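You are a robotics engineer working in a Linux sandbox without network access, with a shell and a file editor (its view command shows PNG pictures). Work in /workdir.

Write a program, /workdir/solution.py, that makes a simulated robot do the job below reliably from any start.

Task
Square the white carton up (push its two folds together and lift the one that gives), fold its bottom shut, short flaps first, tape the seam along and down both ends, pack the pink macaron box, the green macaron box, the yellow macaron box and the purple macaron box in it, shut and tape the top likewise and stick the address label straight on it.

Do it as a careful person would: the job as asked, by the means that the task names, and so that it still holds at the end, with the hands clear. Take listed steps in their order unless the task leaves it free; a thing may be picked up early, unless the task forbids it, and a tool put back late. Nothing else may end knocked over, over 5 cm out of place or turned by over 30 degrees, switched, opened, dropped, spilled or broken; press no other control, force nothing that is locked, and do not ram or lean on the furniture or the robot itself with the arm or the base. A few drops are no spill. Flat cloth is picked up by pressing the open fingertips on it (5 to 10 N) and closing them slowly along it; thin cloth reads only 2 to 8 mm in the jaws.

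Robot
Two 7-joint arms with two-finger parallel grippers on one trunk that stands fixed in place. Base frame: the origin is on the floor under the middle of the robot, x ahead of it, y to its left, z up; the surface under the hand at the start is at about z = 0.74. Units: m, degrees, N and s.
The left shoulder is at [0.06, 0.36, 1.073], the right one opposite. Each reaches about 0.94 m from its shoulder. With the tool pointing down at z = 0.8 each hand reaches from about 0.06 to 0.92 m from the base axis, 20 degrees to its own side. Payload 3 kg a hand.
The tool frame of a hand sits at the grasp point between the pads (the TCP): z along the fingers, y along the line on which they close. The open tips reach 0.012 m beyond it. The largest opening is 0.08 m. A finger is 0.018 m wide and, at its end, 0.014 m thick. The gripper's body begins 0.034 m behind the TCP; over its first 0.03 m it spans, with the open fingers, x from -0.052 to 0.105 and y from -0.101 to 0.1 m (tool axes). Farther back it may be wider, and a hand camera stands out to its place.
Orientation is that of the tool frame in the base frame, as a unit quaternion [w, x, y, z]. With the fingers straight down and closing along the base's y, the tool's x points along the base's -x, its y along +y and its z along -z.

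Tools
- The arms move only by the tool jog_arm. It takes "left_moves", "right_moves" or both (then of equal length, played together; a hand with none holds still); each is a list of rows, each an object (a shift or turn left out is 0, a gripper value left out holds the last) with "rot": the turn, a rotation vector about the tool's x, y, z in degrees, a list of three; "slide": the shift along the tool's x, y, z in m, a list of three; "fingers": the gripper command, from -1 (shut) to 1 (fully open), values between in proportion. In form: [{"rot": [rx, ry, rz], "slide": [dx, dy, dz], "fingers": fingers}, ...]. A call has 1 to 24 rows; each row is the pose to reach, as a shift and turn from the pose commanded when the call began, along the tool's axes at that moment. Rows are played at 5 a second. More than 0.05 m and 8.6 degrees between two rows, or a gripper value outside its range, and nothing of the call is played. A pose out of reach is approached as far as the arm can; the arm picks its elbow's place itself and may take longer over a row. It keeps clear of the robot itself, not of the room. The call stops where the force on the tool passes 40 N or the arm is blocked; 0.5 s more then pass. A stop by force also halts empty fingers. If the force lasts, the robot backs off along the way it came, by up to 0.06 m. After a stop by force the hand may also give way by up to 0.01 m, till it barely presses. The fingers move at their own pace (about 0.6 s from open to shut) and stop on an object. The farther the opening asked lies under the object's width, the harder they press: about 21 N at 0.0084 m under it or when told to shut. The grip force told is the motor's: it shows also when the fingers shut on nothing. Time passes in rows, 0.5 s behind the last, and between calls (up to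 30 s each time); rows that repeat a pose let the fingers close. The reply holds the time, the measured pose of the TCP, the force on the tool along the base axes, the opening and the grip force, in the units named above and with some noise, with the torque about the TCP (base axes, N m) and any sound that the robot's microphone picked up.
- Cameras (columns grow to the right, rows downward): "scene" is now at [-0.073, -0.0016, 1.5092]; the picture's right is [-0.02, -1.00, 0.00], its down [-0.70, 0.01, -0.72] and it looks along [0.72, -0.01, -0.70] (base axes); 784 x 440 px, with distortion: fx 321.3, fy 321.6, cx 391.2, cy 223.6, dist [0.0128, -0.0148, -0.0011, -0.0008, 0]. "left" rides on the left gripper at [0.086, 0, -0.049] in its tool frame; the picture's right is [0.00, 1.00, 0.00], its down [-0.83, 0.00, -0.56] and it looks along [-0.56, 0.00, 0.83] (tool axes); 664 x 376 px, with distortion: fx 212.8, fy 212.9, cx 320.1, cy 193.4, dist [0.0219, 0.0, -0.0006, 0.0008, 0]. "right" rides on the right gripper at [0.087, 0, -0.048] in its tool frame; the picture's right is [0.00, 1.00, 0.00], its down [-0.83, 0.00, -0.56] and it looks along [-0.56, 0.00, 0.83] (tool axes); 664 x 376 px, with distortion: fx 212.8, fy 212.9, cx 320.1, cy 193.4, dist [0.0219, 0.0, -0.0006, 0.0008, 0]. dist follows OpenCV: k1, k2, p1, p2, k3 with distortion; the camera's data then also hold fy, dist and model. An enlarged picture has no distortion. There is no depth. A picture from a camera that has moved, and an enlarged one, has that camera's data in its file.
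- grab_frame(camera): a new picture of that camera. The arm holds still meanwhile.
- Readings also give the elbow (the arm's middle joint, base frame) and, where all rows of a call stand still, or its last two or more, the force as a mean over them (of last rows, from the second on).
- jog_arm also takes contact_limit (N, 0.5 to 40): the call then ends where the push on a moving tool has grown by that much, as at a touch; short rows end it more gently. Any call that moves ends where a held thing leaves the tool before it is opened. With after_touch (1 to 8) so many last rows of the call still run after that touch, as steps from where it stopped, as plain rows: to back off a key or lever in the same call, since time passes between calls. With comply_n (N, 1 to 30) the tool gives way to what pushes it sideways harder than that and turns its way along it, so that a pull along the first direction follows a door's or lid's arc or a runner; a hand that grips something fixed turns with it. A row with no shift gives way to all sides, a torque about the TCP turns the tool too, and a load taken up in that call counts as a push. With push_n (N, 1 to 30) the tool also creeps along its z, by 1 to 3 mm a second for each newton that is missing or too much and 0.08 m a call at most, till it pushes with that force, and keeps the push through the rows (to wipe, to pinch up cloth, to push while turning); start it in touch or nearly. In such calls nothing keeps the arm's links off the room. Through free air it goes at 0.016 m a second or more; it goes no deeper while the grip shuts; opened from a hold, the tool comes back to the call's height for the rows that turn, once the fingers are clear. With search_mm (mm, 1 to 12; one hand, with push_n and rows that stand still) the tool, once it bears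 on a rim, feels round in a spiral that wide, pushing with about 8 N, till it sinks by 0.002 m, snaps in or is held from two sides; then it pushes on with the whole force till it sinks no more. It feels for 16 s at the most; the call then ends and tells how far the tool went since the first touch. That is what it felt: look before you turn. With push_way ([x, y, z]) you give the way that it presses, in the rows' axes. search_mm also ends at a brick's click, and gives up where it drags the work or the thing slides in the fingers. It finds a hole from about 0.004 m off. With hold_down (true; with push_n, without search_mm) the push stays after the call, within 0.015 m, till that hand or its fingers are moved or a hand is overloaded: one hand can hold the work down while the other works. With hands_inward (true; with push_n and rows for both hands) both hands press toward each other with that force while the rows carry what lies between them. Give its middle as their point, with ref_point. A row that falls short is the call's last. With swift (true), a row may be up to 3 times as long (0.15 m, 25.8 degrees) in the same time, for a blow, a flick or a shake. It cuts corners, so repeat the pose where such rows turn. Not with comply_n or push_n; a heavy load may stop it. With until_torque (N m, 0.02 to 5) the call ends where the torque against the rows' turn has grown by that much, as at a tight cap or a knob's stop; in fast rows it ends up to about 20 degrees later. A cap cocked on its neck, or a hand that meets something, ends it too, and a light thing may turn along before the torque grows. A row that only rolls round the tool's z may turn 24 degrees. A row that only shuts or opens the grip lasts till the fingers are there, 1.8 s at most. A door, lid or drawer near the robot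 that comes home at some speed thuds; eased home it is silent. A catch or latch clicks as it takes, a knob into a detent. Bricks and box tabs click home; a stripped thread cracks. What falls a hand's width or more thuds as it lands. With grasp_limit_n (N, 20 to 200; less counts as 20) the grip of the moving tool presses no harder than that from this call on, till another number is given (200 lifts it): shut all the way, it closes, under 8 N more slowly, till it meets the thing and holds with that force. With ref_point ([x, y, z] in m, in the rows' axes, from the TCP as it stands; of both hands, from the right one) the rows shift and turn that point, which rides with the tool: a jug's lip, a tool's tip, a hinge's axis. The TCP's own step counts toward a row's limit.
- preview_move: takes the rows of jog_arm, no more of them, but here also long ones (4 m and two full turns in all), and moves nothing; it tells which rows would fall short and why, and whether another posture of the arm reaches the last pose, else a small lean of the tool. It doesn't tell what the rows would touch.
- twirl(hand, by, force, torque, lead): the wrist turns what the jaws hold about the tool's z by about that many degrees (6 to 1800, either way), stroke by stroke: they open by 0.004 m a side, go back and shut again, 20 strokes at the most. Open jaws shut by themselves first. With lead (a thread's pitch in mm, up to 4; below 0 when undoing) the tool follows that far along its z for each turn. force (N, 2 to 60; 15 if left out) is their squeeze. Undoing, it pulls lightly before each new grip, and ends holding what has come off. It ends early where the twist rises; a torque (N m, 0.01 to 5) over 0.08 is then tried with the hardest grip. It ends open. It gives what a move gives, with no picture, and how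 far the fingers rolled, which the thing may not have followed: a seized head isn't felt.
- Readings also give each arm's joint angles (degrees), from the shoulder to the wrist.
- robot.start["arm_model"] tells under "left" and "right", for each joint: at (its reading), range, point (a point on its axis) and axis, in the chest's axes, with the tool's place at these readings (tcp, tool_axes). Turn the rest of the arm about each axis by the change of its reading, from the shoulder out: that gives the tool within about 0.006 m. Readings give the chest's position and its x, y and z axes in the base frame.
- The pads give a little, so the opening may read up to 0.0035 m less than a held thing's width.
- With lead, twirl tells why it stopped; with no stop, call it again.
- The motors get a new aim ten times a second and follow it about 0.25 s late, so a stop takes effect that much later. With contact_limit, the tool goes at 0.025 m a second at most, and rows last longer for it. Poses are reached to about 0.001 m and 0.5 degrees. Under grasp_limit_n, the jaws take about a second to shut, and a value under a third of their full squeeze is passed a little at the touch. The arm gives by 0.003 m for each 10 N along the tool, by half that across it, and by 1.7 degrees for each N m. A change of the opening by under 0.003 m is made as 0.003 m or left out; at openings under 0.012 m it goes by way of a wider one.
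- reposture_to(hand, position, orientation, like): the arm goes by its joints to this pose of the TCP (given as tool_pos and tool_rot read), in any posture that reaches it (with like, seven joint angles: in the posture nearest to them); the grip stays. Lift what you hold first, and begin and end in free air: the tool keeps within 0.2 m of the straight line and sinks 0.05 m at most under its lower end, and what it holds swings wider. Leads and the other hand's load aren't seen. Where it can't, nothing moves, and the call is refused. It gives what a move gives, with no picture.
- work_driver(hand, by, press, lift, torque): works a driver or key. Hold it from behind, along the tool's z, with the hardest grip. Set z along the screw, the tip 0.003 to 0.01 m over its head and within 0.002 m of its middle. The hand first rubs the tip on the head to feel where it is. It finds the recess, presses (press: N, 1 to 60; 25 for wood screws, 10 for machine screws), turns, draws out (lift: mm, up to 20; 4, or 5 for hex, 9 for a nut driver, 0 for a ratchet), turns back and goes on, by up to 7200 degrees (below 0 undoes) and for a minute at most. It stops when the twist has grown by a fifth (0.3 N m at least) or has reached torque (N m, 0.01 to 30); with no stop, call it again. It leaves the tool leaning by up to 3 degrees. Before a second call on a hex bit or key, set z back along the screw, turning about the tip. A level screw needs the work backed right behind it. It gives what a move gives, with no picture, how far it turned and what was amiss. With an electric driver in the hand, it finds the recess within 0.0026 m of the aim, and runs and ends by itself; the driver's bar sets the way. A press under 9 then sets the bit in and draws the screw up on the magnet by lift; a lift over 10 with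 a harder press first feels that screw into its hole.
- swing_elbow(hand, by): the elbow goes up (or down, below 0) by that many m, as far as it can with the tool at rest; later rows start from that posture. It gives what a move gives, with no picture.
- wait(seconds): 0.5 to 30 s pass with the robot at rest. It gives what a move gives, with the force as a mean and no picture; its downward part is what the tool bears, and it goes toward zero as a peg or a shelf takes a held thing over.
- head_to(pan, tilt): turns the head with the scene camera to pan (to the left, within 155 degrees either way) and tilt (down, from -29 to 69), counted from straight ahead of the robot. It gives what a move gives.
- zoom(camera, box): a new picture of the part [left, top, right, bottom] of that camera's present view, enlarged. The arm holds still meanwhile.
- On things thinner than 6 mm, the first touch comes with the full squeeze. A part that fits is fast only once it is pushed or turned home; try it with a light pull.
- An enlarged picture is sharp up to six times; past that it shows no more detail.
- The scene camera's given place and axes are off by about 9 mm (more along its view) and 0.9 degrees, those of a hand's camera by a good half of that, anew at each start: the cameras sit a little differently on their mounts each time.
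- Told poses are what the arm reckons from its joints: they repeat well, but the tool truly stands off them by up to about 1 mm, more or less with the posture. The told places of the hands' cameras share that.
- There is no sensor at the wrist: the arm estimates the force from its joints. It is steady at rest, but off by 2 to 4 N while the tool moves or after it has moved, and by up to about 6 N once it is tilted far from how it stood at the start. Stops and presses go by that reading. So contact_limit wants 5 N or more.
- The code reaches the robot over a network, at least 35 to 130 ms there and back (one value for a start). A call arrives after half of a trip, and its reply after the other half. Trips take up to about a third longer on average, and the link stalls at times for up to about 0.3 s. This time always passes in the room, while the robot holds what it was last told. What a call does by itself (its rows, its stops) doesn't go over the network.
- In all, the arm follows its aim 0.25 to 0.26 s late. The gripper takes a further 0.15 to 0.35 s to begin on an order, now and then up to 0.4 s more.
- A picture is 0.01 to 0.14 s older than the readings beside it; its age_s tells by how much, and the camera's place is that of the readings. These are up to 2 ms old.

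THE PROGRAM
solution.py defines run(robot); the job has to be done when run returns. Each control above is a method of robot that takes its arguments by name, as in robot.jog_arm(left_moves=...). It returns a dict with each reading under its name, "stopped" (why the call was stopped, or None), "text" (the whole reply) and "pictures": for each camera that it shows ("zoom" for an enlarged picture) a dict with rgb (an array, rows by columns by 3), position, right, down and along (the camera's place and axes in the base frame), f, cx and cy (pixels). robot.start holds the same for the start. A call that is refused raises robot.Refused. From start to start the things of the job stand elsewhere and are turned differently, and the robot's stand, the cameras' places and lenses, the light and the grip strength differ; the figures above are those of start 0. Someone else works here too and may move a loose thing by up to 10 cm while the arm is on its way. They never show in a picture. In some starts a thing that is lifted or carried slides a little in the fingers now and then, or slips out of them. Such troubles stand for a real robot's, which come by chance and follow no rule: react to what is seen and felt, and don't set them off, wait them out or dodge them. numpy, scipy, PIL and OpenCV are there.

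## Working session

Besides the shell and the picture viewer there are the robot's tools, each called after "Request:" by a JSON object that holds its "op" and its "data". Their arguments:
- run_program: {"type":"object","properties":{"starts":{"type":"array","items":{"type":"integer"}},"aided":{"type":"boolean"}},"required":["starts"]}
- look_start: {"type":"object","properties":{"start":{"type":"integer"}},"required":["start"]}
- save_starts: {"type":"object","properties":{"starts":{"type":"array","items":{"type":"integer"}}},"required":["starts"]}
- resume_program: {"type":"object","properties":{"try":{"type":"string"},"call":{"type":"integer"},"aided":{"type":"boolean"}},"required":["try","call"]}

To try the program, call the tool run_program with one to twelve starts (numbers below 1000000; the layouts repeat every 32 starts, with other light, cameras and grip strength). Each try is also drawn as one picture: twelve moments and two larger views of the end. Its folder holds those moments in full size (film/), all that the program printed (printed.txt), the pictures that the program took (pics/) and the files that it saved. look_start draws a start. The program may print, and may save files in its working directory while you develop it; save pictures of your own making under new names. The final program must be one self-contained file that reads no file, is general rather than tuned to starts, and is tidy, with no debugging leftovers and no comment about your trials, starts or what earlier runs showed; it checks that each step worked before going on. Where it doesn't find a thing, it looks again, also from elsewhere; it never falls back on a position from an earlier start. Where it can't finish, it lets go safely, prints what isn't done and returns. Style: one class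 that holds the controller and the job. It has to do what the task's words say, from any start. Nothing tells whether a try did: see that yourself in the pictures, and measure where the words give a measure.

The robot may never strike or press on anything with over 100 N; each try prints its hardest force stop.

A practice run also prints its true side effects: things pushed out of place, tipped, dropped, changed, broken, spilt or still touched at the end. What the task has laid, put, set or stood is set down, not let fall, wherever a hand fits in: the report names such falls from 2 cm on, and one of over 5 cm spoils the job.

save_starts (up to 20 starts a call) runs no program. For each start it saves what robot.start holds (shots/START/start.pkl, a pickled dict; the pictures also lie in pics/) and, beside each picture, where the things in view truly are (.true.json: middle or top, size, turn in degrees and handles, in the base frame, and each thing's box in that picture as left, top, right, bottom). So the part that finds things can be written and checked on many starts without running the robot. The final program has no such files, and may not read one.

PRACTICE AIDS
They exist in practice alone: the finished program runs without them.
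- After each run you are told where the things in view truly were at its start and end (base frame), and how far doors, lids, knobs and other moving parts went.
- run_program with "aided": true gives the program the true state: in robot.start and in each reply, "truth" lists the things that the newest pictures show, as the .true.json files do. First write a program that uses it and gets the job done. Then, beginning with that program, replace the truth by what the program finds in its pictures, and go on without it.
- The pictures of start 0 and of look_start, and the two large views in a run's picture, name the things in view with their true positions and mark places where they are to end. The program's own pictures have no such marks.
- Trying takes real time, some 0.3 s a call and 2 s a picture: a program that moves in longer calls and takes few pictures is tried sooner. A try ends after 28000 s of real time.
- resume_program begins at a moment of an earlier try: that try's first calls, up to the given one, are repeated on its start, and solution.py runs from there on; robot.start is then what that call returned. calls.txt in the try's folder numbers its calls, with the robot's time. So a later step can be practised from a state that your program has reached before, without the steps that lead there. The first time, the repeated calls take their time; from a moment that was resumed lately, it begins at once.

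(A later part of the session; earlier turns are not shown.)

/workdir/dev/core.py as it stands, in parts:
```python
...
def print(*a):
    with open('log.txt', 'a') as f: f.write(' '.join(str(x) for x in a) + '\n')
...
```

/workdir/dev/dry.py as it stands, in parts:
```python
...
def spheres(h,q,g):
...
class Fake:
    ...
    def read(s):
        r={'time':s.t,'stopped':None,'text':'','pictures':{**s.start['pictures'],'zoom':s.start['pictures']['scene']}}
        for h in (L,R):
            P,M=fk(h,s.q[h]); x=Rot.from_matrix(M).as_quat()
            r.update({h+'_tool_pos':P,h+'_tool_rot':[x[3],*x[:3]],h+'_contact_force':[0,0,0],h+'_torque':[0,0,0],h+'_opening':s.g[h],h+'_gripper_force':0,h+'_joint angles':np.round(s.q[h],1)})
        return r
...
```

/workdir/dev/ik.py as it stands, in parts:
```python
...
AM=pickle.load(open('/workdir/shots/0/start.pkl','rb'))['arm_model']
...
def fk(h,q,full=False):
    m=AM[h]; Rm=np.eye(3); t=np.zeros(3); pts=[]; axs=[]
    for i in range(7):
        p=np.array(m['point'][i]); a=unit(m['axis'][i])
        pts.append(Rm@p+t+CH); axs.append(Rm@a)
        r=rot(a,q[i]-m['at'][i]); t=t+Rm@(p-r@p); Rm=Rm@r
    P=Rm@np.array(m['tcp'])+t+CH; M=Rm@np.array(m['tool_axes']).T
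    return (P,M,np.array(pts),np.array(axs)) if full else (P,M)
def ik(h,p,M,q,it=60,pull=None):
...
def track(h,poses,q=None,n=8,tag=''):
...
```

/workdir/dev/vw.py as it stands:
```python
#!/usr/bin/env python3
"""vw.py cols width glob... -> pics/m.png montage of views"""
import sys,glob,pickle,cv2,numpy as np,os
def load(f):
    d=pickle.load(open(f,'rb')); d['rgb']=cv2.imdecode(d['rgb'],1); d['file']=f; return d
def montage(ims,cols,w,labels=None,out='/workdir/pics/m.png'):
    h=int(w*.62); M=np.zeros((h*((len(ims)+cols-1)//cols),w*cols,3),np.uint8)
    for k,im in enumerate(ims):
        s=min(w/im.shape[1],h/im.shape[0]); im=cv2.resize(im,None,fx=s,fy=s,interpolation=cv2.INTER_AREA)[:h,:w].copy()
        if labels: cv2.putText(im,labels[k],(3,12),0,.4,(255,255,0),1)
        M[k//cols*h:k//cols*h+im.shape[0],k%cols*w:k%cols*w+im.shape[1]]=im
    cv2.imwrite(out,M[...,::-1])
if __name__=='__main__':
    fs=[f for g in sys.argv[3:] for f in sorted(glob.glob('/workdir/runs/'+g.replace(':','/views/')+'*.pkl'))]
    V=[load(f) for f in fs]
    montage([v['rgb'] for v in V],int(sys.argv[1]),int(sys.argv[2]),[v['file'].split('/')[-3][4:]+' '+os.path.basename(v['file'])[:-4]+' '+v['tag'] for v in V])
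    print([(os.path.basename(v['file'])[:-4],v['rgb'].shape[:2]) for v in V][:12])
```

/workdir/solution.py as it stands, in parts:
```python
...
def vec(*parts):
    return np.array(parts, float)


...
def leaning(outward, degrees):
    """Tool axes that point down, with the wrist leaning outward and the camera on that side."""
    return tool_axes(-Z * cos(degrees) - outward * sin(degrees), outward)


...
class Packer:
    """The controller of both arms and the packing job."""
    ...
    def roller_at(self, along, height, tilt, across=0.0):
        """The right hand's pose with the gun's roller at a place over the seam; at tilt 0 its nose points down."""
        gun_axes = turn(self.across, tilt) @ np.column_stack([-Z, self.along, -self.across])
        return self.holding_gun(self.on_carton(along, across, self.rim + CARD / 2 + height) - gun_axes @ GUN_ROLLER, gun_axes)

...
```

View /workdir/pics/m.png

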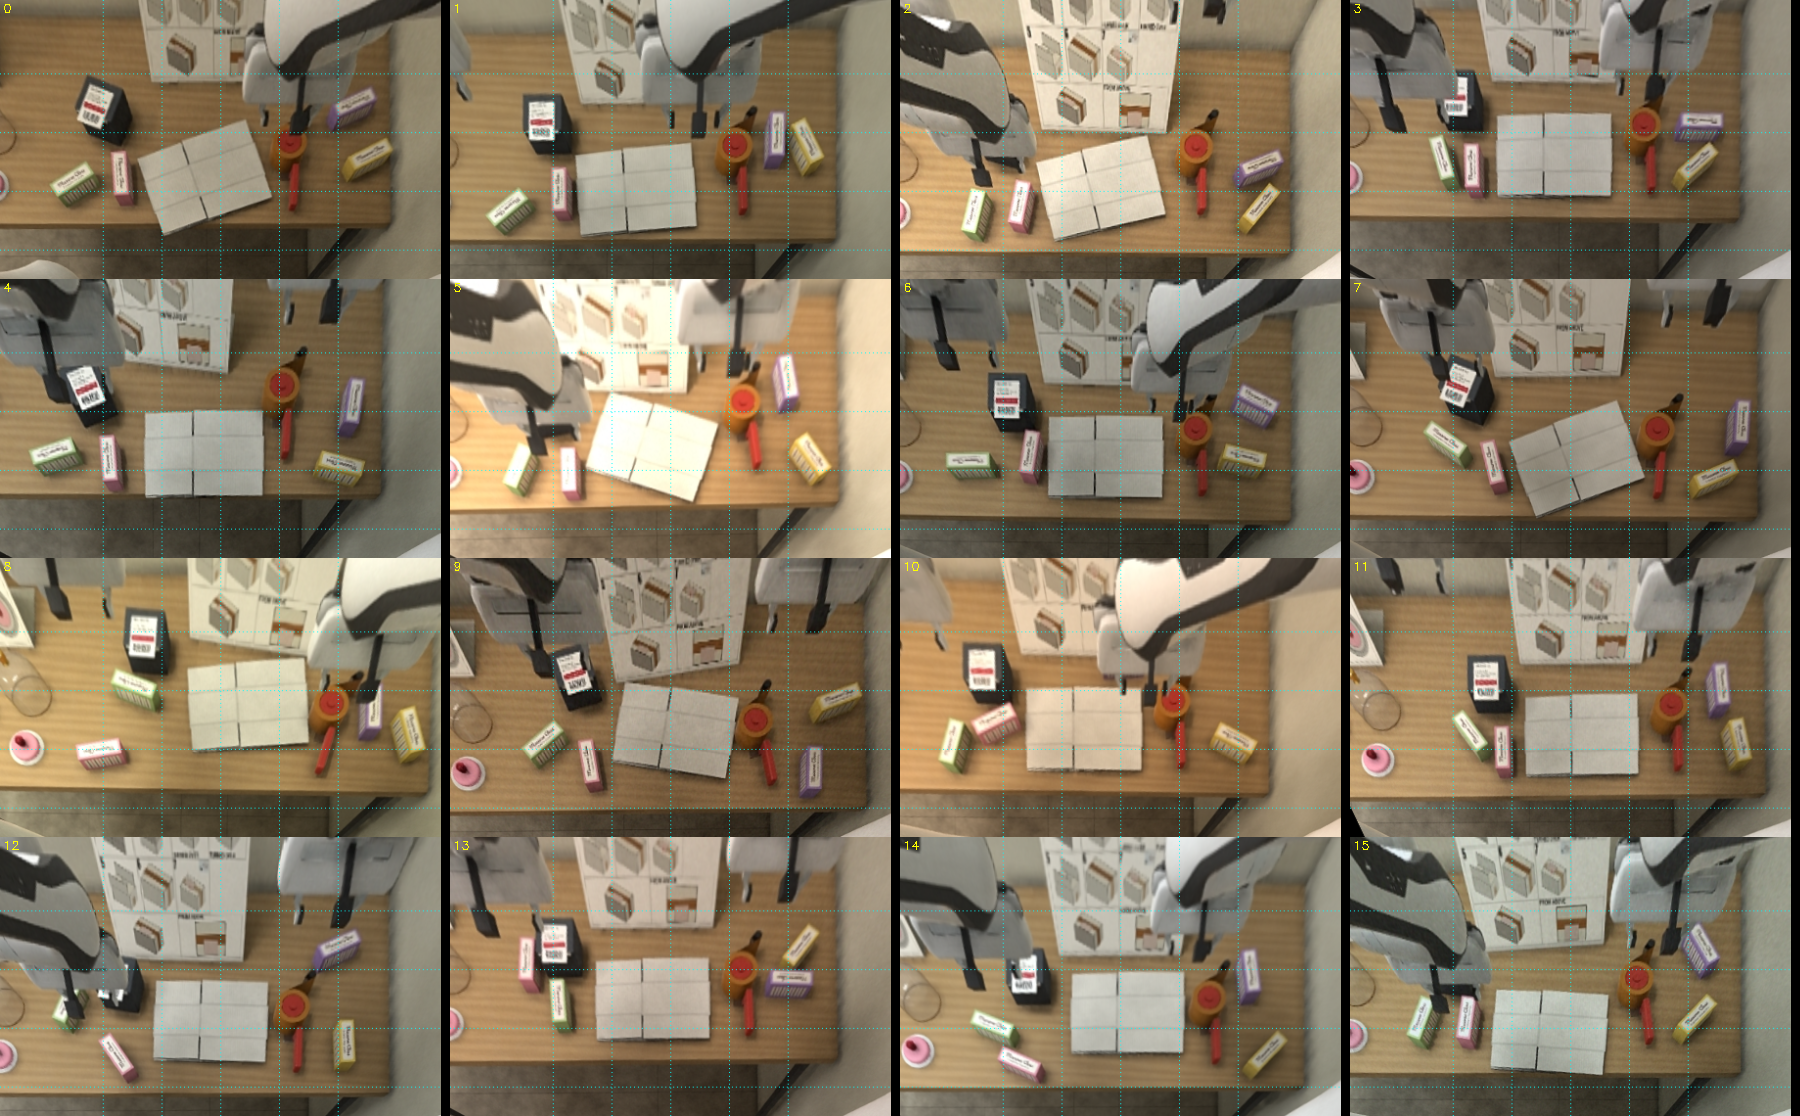

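```bash
cd /workdir/dev; cat > t6.py <<'E'
exec(open('/workdir/dev/dry.py').read().split("if __name__")[0])
import importlib.util
sp=importlib.util.spec_from_file_location('sol','/workdir/solution.py'); S=importlib.util.module_from_spec(sp); sp.loader.exec_module(S)
P=S.Packer.__new__(S.Packer)
ax=S.leaning(-S.X,0); P.gun_in_tool=(ax.T@(-S.GUN_GRIP),ax.T)
lo,hi=np.array(AM[R]['range']).T
end=.1185; r=.0127
for rim in (S.RIM_BOTTOM_UP,S.RIM_UPRIGHT):
  for x,y,yaw in ((.55,.02,-10),(.55,.02,-45),(.55,0,-60),(.55,-.03,-60),(.6,0,-45),(.6,0,-60),(.6,0,-75),(.55,.02,-75)):
    P.centre,P.yaw,P.rim=S.vec(x,y,0),yaw,rim
    q=np.array(S.PARK_JOINTS,float); out=[]
    q=track.__globals__['ik'](R,*P.roller_at(end,.07,10,-.15),q,it=150)[0]
    for pl in ((end+r,0,50),(end+r,-.052,50),(end,r,25),(0,r,0),(-end,r,-30),(-end-r,0,-80),(-end-r,-.052,-80),(-end-r,-.052,-42)):
        p,M=P.roller_at(*pl); p0,M0=fk(R,q); rv=Rot.from_matrix(M0.T@M).as_rotvec()
        for k in range(1,7): q,e,ea,pts=ik(R,p0+(p-p0)*k/6,M0@Rot.from_rotvec(rv*k/6).as_matrix(),q,it=30)
        m=np.minimum(q-lo,hi-q); out.append('%d/q%d%s'%(m.min(),m.argmin()+1,'!%.0f'%(e*1000+ea) if e*1000+ea>2 else ''))
        if pl[1]==-.052 and pl[2]==-80: w=(np.round(p-M[:,2]*.21,2),np.round(pts[3],2),np.round(q))
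    print('%.2f'%rim,x,y,yaw,' '.join(out),*w)
E
python3 t6.py; grep -A9 -E '^#(100|107|111|113|118) ' ../runs/027_start0/full.txt | head -0; awk '/^#(100|107|108|111|113|118) /{f=1;print} f&&/right_joint|right_elbow/{print} /^#/&&!/^#(100|107|108|111|113|118) /{f=0}' ../runs/027_start0/full.txt
```

```text
0.93 0.55 0.02 -10 0/q2!48 0/q2!89 0/q2!66 0/q2!4 0/q6!131 0/q1!443 0/q1!425 0/q1!286 [ 0.22 -0.13  0.95] [ 0.32 -0.38  1.26] [ 164.  -43. -138.  174.    2.  -33. -209.]
0.93 0.55 0.02 -45 11/q2 8/q6 0/q6 0/q6!133 0/q6!162 0/q6!35 0/q2!28 0/q6!96 [0.19 0.09 0.95] [-0.12 -0.09  1.  ] [ 138.   99.  -74.  129.   26.  -33. -180.]
0.93 0.55 0 -60 0/q6!46 0/q6!43 0/q6!103 0/q1!183 0/q1!393 0/q1!631 0/q1!614 0/q1!469 [0.22 0.16 0.95] [ 0.34 -0.38  1.25] [ 164.  -47. -132.  145.   53.  -33. -209.]
0.93 0.55 -0.03 -60 0/q6!29 0/q6!27 0/q6!86 0/q6!186 0/q1!361 0/q1!604 0/q1!587 0/q1!444 [0.22 0.13 0.95] [ 0.33 -0.37  1.25] [ 164.  -46. -132.  147.   54.  -33. -209.]
0.93 0.6 0 -45 2/q2 0/q2!41 8/q6 0/q6!98 0/q6!165 0/q6!66 0/q2!53 0/q6!129 [0.24 0.07 0.95] [-0.08 -0.07  1.  ] [ 131.   99.  -75.  129.   22.  -33. -175.]
0.93 0.6 0 -60 0/q6!23 0/q6!21 0/q6!74 0/q6!161 0/q6!32 4/q2 0/q2!16 0/q6!7 [0.27 0.16 0.95] [-0.04 -0.06  1.  ] [ 124.   99.  -76.  110.   42.  -21. -197.]
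0.93 0.6 0 -75 0/q6!167 0/q6!152 0/q6!194 0/q6!157 16/q6 4/q2 19/q2 19/q2 [0.32 0.24 0.95] [ 0.03 -0.04  1.11] [ 110.   80.  -74.   88.  -69.   18. -111.]
0.93 0.55 0.02 -75 0/q6!286 0/q6!326 0/q6!214 0/q6!50 14/q2 17/q2 19/q2 19/q2 [0.27 0.26 0.95] [-0.   -0.04  1.11] [ -65.  -79.  106.   90.  -61.   21. -118.]
0.85 0.55 0.02 -10 0/q2!111 0/q2!154 0/q2!109 0/q2!17 0/q1!204 0/q1!412 0/q1!386 0/q1!331 [ 0.22 -0.13  0.87] [ 0.36 -0.39  1.21] [ 164.  -54. -140.  174.   -3.  -33. -209.]
0.85 0.55 0.02 -45 2/q2 3/q6 0/q6!8 0/q6!176 0/q6!207 0/q2!23 0/q2!18 0/q2!77 [0.19 0.09 0.87] [-0.1  -0.09  0.99] [ 135.   99.  -64.  120.   44.  -33. -194.]
0.85 0.55 0 -60 0/q6!39 0/q2!22 0/q6!120 0/q6!248 0/q6!25 0/q2!46 0/q2!102 0/q6 [0.22 0.16 0.87] [-0.09 -0.08  1.  ] [ 133.   99.  -74.  110.   51.  -13. -192.]
0.85 0.55 -0.03 -60 0/q6!24 0/q2!12 0/q6!101 0/q6!251 0/q6!47 0/q2!20 0/q2!68 0/q6!11 [0.22 0.13 0.87] [-0.09 -0.08  0.99] [ 133.   99.  -67.  110.   67.  -20. -209.]
0.85 0.6 0 -45 0/q2!69 0/q2!123 6/q6 0/q6!134 0/q6!221 0/q2!47 0/q2!37 0/q2!107 [0.24 0.07 0.87] [-0.07 -0.07  0.99] [ 129.   99.  -65.  121.   38.  -33. -187.]
0.85 0.6 0 -60 0/q6!19 0/q2!10 0/q6!87 0/q6!218 0/q6!37 0/q2!39 0/q2!100 0/q6!8 [0.27 0.16 0.87] [-0.04 -0.06  1.  ] [ 122.   99.  -72.  100.   65.  -19. -209.]
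0.85 0.6 0 -75 0/q6!293 0/q2!173 0/q2!217 0/q6!75 8/q2 11/q2 19/q2 23/q2 [0.32 0.24 0.87] [ 0.05 -0.03  1.09] [ -76.  -79.  118.   82.  -78.   28. -105.]
0.85 0.55 0.02 -75 0/q2!202 0/q2!154 0/q2!209 0/q6!56 5/q2 16/q2 19/q2 21/q2 [0.27 0.26 0.87] [ 0.02 -0.04  1.09] [ -70.  -79.  118.   84.  -71.   30. -110.]
#100 tape_seam:582<<module>:74
right_joint angles: [-0.3, 56.7, 19.5, 64.5, 90.5, 58.9, 86.0]
right_elbow: [0.367, -0.3341, 1.1811]
#107 roll_tape:560<tape_seam:587
right_joint angles: [-5.5, 26.1, 27.1, 100.8, 103.2, 55.4, 54.7]
right_elbow: [0.2669, -0.3422, 1.3248]
#108 roll_tape:560<tape_seam:587
right_joint angles: [-5.9, 18.4, 29.0, 110.6, 109.0, 55.6, 44.9]
right_elbow: [0.2309, -0.338, 1.3499]
#111 roll_tape:560<tape_seam:589
right_joint angles: [-0.8, -6.1, 35.1, 137.2, 130.2, 57.2, 21.2]
right_elbow: [0.0941, -0.313, 1.394]
#113 roll_tape:560<tape_seam:590
right_joint angles: [3.9, -10.1, 46.2, 151.5, 152.3, 60.9, -32.4]
right_elbow: [0.0561, -0.3011, 1.394]
#118 roll_tape:560<press_on_end:566
right_joint angles: [3.5, -9.7, 45.7, 151.1, 151.1, 61.1, -31.6]
right_elbow: [0.06, -0.3009, 1.394]
```

```bash
cd /workdir/dev; sed -i 's/q=np.array(S.PARK_JOINTS,float); out=\[\]/q=np.array([-5,26,27,100,103,55,55.]); out=[]/' t6.py; sed -i 's/np.round(pts\[3\],2),np.round(q))/np.round(q).astype(int),q0)/; s/^        m=np.minimum/        if pl==(end+r,-.052,50): q0=np.round(q).astype(int)\n        m=np.minimum/' t6.py; python3 t6.py
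```

```text
0.93 0.55 0.02 -10 11/q7 14/q7 39/q7 50/q4 21/q4 5/q5 8/q5 15/q4 [ 0.22 -0.13  0.95] [ 23   4  33 162 156  76 -76] [  2  62  18  62  88  64 105]
0.93 0.55 0.02 -45 35/q5 34/q5 28/q5 3/q5 0/q5!72 0/q2!19 0/q5!3 0/q2!33 [0.19 0.09 0.95] [ -11   96   76  131  164   76 -163] [-15  32  23 112 130  55  69]
0.93 0.55 0 -60 16/q5 16/q5 9/q5 0/q5!43 3/q2 0/q2!25 0/q2!64 0/q2!14 [0.22 0.16 0.95] [-50 -99  98  91 150  -9  61] [-20  21  23 130 147  59  59]
0.93 0.55 -0.03 -60 19/q5 19/q5 13/q5 0/q5!34 1/q5 0/q2!29 0/q2!63 0/q2!15 [0.22 0.13 0.95] [-46 -99  97  98 160  -5  52] [-11  19  10 131 145  63  64]
0.93 0.6 0 -45 40/q7 40/q5 34/q5 9/q5 0/q5!53 0/q2!19 0/q5!4 0/q2!33 [0.24 0.07 0.95] [ -16   93   76  129  164   70 -161] [-15  39  23 101 124  52  74]
0.93 0.6 0 -60 18/q5 19/q5 11/q5 0/q5!36 0/q5!132 0/q2!35 0/q2!17 0/q2!44 [0.27 0.16 0.95] [  -5   99   80  114  164   81 -165] [-21  28  26 119 145  54  59]
0.93 0.6 0 -75 0/q5!18 0/q5!24 0/q5!32 0/q5!110 0/q5!201 0/q3!119 0/q3!143 0/q3!137 [0.32 0.24 0.95] [-118  -41  164  104  164   60 -114] [-145  -17  151  137  164   64   62]
0.93 0.55 0.02 -75 0/q5!28 0/q5!36 0/q5!48 0/q5!145 0/q5!241 0/q3!126 0/q3!148 0/q3!157 [0.27 0.26 0.95] [-115  -40  164  108  164   63 -115] [-141  -11  150  146  164   66   58]
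0.85 0.55 0.02 -10 15/q7 17/q7 46/q7 49/q4 20/q4 13/q5 18/q4 19/q4 [ 0.22 -0.13  0.87] [  -4   36   48  155  141   74 -101] [  3  72  18  55  88  65 102]
0.85 0.55 0.02 -45 34/q5 34/q5 26/q5 1/q5 0/q5!81 0/q5 2/q5 0/q5!5 [0.19 0.09 0.87] [  -5   90   66  126  162   79 -150] [-15  43  22 109 129  58  63]
0.85 0.55 0 -60 15/q5 17/q5 8/q5 0/q5!60 0/q2!38 0/q2!8 0/q5 0/q2!7 [0.22 0.16 0.87] [   1   98   71  114  164   88 -156] [-18  32  20 127 146  66  53]
0.85 0.55 -0.03 -60 18/q5 19/q5 11/q5 0/q5!50 0/q5!125 0/q5 0/q5 0/q5!3 [0.22 0.13 0.87] [  -3   96   69  120  164   90 -155] [-11  31   9 128 145  69  58]
0.85 0.6 0 -45 40/q5 40/q5 32/q5 7/q5 0/q5!62 0/q5 3/q5 0/q5!6 [0.24 0.07 0.87] [ -10   88   66  125  161   73 -148] [-14  48  21  97 124  55  69]
0.85 0.6 0 -60 18/q5 19/q5 10/q5 0/q5!41 0/q2!42 0/q2!9 0/q5 0/q2!10 [0.27 0.16 0.87] [  -1   98   72  109  164   81 -155] [-19  38  22 116 144  60  54]
0.85 0.6 0 -75 0/q5!28 0/q5!35 0/q5!45 0/q5!126 0/q3!172 0/q3!153 0/q3!193 0/q3!106 [0.32 0.24 0.87] [-123  -48  164  102  164   62 -113] [-156  -28  162  135  164   74   61]
0.85 0.55 0.02 -75 0/q5!41 0/q3!44 0/q5!61 0/q5!157 0/q3!201 0/q3!156 0/q3!201 0/q3!116 [0.27 0.26 0.87] [-120  -47  164  106  164   66 -114] [-155  -23  164  144  164   77   57]
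```

```bash
cd /workdir/dev; python3 - <<'E'
import vw,cv2,numpy as np
v=vw.load('/workdir/runs/026_start1/views/258_scene.pkl'); print(v['position'],v['f'],v['cx'],v['cy'],v['right'],v['down'],v['along'])
a=cv2.imread('/workdir/shots/2/pics/000_scene.png')
cv2.imwrite('/workdir/pics/m.png',cv2.resize(a[0:260,200:600],None,fx=3,fy=3,interpolation=cv2.INTER_CUBIC))
E
```

```text
[-0.0759 -0.      1.5048] 993.3 373.4 486.5 [-1.e-04 -1.e+00  0.e+00] [-7.320e-01  1.000e-04 -6.813e-01] [ 6.813e-01 -1.000e-04 -7.320e-01]
```

View /workdir/pics/m.png

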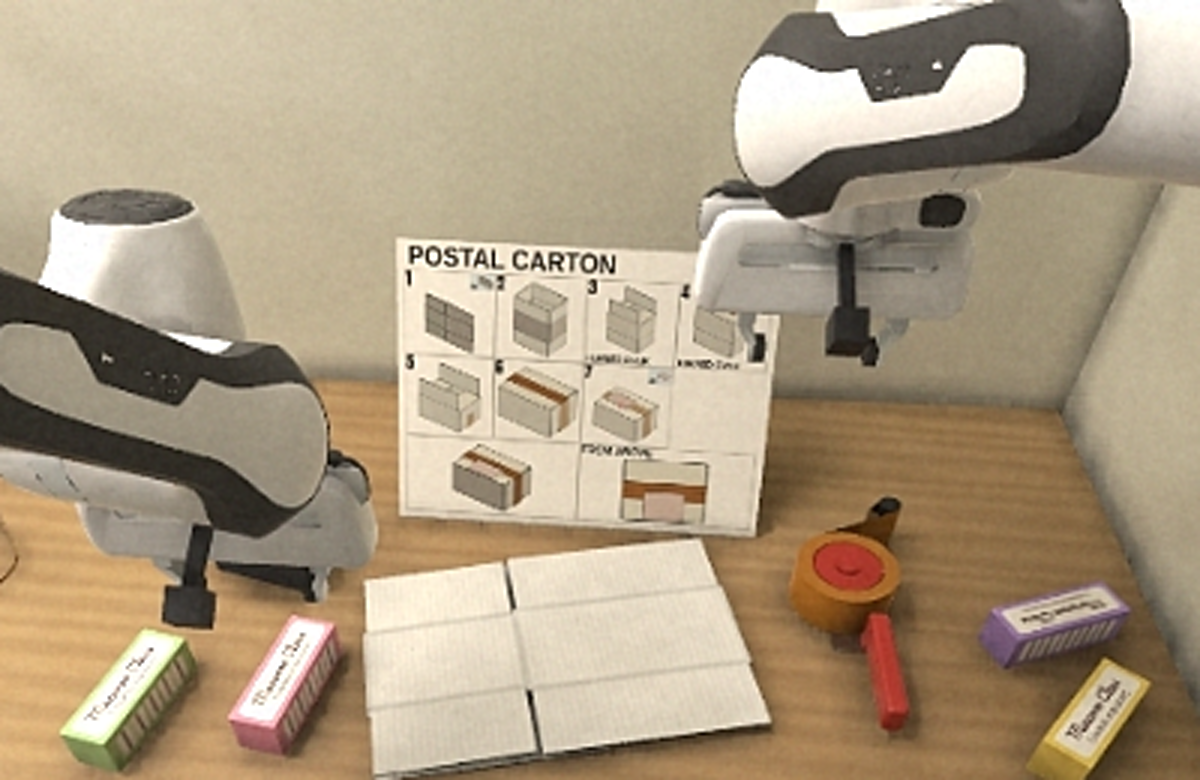

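```bash
cd /workdir/dev; python3 - <<'E'
import json,numpy as np
c=json.load(open('/workdir/shots/2/pics/000_scene.json')); C=np.array(c['position'])
def ray(u,v): u=u/3+200;v=v/3; return np.array(c['along'])+(u-c['cx'])/c['f']*np.array(c['right'])+(v-c['cy'])/c['f']*np.array(c['down'])
def tab(u,v): r=ray(u,v); return C+r*(.74-C[2])/r[2]
BL,BR=tab(401,516),tab(755,535); e=(BR-BL)/np.linalg.norm(BR-BL); print(BL,BR,np.linalg.norm(BR-BL))
for B,(u,v) in ((BL,(396,238)),(BR,(772,370)),(BR,(779,315))):
    r=ray(u,v); T=C+r*((B-C)@e)/(r@e); print(T,T-B,np.linalg.norm(T-B))
E
```

```text
[0.80587457 0.26337888 0.74      ] [ 0.79629403 -0.15745676  0.74      ] 0.4209446789905853
[0.95923074 0.25988765 1.00387227] [ 0.15335617 -0.00349123  0.26387227] 0.3052193887095105
[ 0.88986303 -0.15958691  0.89992684] [ 0.093569   -0.00213015  0.15992684] 0.18530053566326224
[ 0.90890382 -0.16002038  0.95509163] [ 0.1126098  -0.00256362  0.21509163] 0.2428002213615352
```

```bash
cd /workdir/dev; cat > t6.py <<'E'
exec(open('/workdir/dev/dry.py').read().split("if __name__")[0])
import importlib.util
sp=importlib.util.spec_from_file_location('sol','/workdir/solution.py'); S=importlib.util.module_from_spec(sp); sp.loader.exec_module(S)
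P=S.Packer.__new__(S.Packer)
lo,hi=np.array(AM[R]['range']).T
end=.1185; r=.0127
FT=float(sys.argv[1]); NT=float(sys.argv[2])
for beta in (0,12):
 ax=S.leaning(-S.X,-beta); P.gun_in_tool=(ax.T@(-S.GUN_GRIP),ax.T)
 for x,y,yaw in eval(sys.argv[3]):
  for rim in (S.RIM_BOTTOM_UP,S.RIM_UPRIGHT):
    P.centre,P.yaw,P.rim=S.vec(x,y,0),yaw,rim
    q=np.array([-5,26,27,100,103,55,55.]); out=[]
    q=ik(R,*P.roller_at(end,.07,10,-.15),q,it=150)[0]
    for pl in ((end+r+.012,-.052,FT),(0,r,0),(-end,r,-40),(-end-r,0,NT),(-end-r,-.052,NT),(-end-r,-.052,-42)):
        p,M=P.roller_at(*pl); p0,M0=fk(R,q); rv=Rot.from_matrix(M0.T@M).as_rotvec()
        for k in range(1,7): q,e,ea,pts=ik(R,p0+(p-p0)*k/6,M0@Rot.from_rotvec(rv*k/6).as_matrix(),q,it=20)
        m=np.minimum(q-lo,hi-q); out.append('%d/q%d%s'%(m.min(),m.argmin()+1,'!%.0f'%(e*1000+ea) if e*1000+ea>2 else ''))
        sp=spheres(R,q,.022); G=M@P.gun_in_tool[1]; c=p+M@P.gun_in_tool[0]
        sp=np.vstack([sp,np.r_[c+G@[-.14,-.0165,0],.02],np.r_[c+G@[.036,.0075,0],.06]])
        if pl[2]==FT:
            ok=sp[:,2]-sp[:,3]<1.0; back=(sp[:,0]-.58*(sp[:,2]-.74)+sp[:,3]*1.155)[ok].max(); low=(sp[:,2]-sp[:,3]).min()
        if pl[1]==-.052 and pl[2]==NT: w=(np.round(p-M[:,2]*.21,2),'minx %.2f'%(sp[:-7,0]-sp[:-7,3]).min(),np.round(q).astype(int))
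    print('b%d %.2f'%(beta,rim),x,y,yaw,' '.join(out),'back-x %.3f low %.3f'%(back-x,low),*w)
E
python3 t6.py 50 -80 "((.55,.02,-10),(.55,.02,-25),(.53,.06,-20),(.52,.06,-10),(.6,.02,-17),(.6,.04,-25))"
```

```text
b0 0.93 0.55 0.02 -10 11/q7 50/q4 17/q4 4/q5 8/q5 15/q4 back-x 0.270 low 0.845 [ 0.22 -0.13  0.95] minx 0.12 [ 14   4  42 162 155  76 -76]
b0 0.85 0.55 0.02 -10 14/q7 50/q4 17/q4 13/q5 18/q4 18/q4 back-x 0.315 low 0.766 [ 0.22 -0.13  0.87] minx 0.13 [ -1  34  46 156 142  75 -99]
b0 0.93 0.55 0.02 -25 28/q7 34/q5 0/q5!3 0/q5!64 1/q5 0/q5!13 back-x 0.229 low 0.845 [ 0.19 -0.04  0.95] minx 0.13 [ -21   64   73  148  163   62 -135]
b0 0.85 0.55 0.02 -25 33/q7 32/q5 0/q5!11 2/q5 14/q5 6/q5 back-x 0.274 low 0.766 [ 0.19 -0.04  0.87] minx 0.13 [ -20   81   62  142  149   62 -142]
b0 0.93 0.53 0.06 -20 26/q7 35/q5 0/q5 0/q5!54 1/q5 0/q5!8 back-x 0.245 low 0.845 [ 0.18 -0.03  0.95] minx 0.12 [ -16   60   73  147  163   61 -130]
b0 0.85 0.53 0.06 -20 31/q7 34/q5 0/q5!4 2/q5 15/q5 7/q5 back-x 0.290 low 0.766 [ 0.18 -0.03  0.87] minx 0.12 [ -16   80   63  141  149   60 -141]
b0 0.93 0.52 0.06 -10 16/q7 47/q5 15/q5 0/q5!10 1/q5 10/q5 back-x 0.270 low 0.845 [ 0.19 -0.09  0.95] minx 0.10 [ 12   9  51 158 163  73 -82]
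b0 0.85 0.52 0.06 -10 20/q7 47/q5 13/q5 7/q5 18/q5 21/q5 back-x 0.315 low 0.766 [ 0.19 -0.09  0.87] minx 0.10 [  -5   47   55  151  146   70 -111]
b0 0.93 0.6 0.02 -17 8/q7 49/q5 18/q5 1/q5 7/q5 17/q5 back-x 0.253 low 0.845 [ 0.25 -0.09  0.95] minx 0.17 [ -7  19  59 152 157  67 -88]
b0 0.85 0.6 0.02 -17 8/q7 48/q5 16/q5 8/q5 17/q5 21/q5 back-x 0.299 low 0.766 [ 0.25 -0.09  0.87] minx 0.18 [  -7   43   51  146  146   68 -105]
b0 0.93 0.6 0.04 -25 20/q7 37/q5 3/q5 0/q5!32 2/q5 0/q5!3 back-x 0.229 low 0.845 [ 0.24 -0.02  0.95] minx 0.18 [ -19   60   72  140  162   57 -129]
b0 0.85 0.6 0.04 -25 23/q7 35/q5 2/q5 1/q5 14/q5 7/q5 back-x 0.274 low 0.766 [ 0.24 -0.02  0.87] minx 0.18 [ -18   78   64  135  150   56 -137]
b12 0.93 0.55 0.02 -10 24/q7 46/q5 17/q4 11/q4 15/q4 16/q4 back-x 0.266 low 0.845 [ 0.26 -0.14  0.94] minx 0.14 [ -5  12  53 159 134  75 -76]
b12 0.85 0.55 0.02 -10 26/q7 48/q5 19/q4 17/q4 21/q4 21/q4 back-x 0.311 low 0.766 [ 0.26 -0.14  0.86] minx 0.14 [  5  32  37 152 127  76 -90]
b12 0.93 0.55 0.02 -25 41/q7 27/q5 6/q5 0/q5 8/q5 16/q5 back-x 0.225 low 0.845 [ 0.23 -0.06  0.94] minx 0.15 [ -6  29  62 148 155  66 -97]
b12 0.85 0.55 0.02 -25 40/q2 29/q5 8/q5 10/q5 18/q5 23/q5 back-x 0.271 low 0.766 [ 0.23 -0.06  0.86] minx 0.15 [  -3   51   53  142  145   67 -110]
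b12 0.93 0.53 0.06 -20 39/q7 29/q5 8/q5 3/q5 10/q5 17/q5 back-x 0.241 low 0.845 [ 0.22 -0.04  0.94] minx 0.13 [ -3  30  62 147 153  64 -96]
b12 0.85 0.53 0.06 -20 37/q2 31/q5 11/q5 11/q5 19/q5 23/q5 back-x 0.287 low 0.766 [ 0.22 -0.04  0.86] minx 0.13 [   3   47   51  142  145   68 -106]
b12 0.93 0.52 0.06 -10 29/q7 41/q5 19/q4 15/q4 18/q4 18/q4 back-x 0.266 low 0.845 [ 0.23 -0.1   0.94] minx 0.11 [  0  16  56 155 141  72 -81]
b12 0.85 0.52 0.06 -10 30/q2 43/q5 20/q4 20/q4 24/q4 22/q4 back-x 0.311 low 0.766 [ 0.23 -0.1   0.86] minx 0.11 [ 13  33  38 150 135  76 -92]
b12 0.93 0.6 0.02 -17 22/q7 42/q5 24/q5 20/q5 24/q5 25/q5 back-x 0.249 low 0.845 [ 0.29 -0.1   0.94] minx 0.19 [  1  18  47 149 139  70 -79]
b12 0.85 0.6 0.02 -17 21/q2 43/q5 27/q4 25/q5 29/q5 29/q4 back-x 0.295 low 0.766 [ 0.29 -0.1   0.86] minx 0.19 [ 10  33  34 144 135  74 -88]
b12 0.93 0.6 0.04 -25 34/q7 30/q5 11/q5 7/q5 13/q5 18/q5 back-x 0.225 low 0.845 [ 0.28 -0.04  0.94] minx 0.20 [ -3  32  57 140 151  61 -94]
b12 0.85 0.6 0.04 -25 30/q2 31/q5 14/q5 12/q5 19/q5 23/q5 back-x 0.271 low 0.766 [ 0.28 -0.04  0.86] minx 0.20 [   4   45   46  135  145   66 -100]
```

```bash
cd /workdir/dev; ./vw.py 3 620 026_start1:00[89] 026_start1:01[1-9]
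```

```text
[('008_left', (377, 664)), ('009_right', (377, 664)), ('011_left', (377, 664)), ('012_right', (377, 664)), ('014_left', (377, 664)), ('015_right', (377, 664)), ('018_left', (377, 664)), ('019_right', (377, 664))]
```

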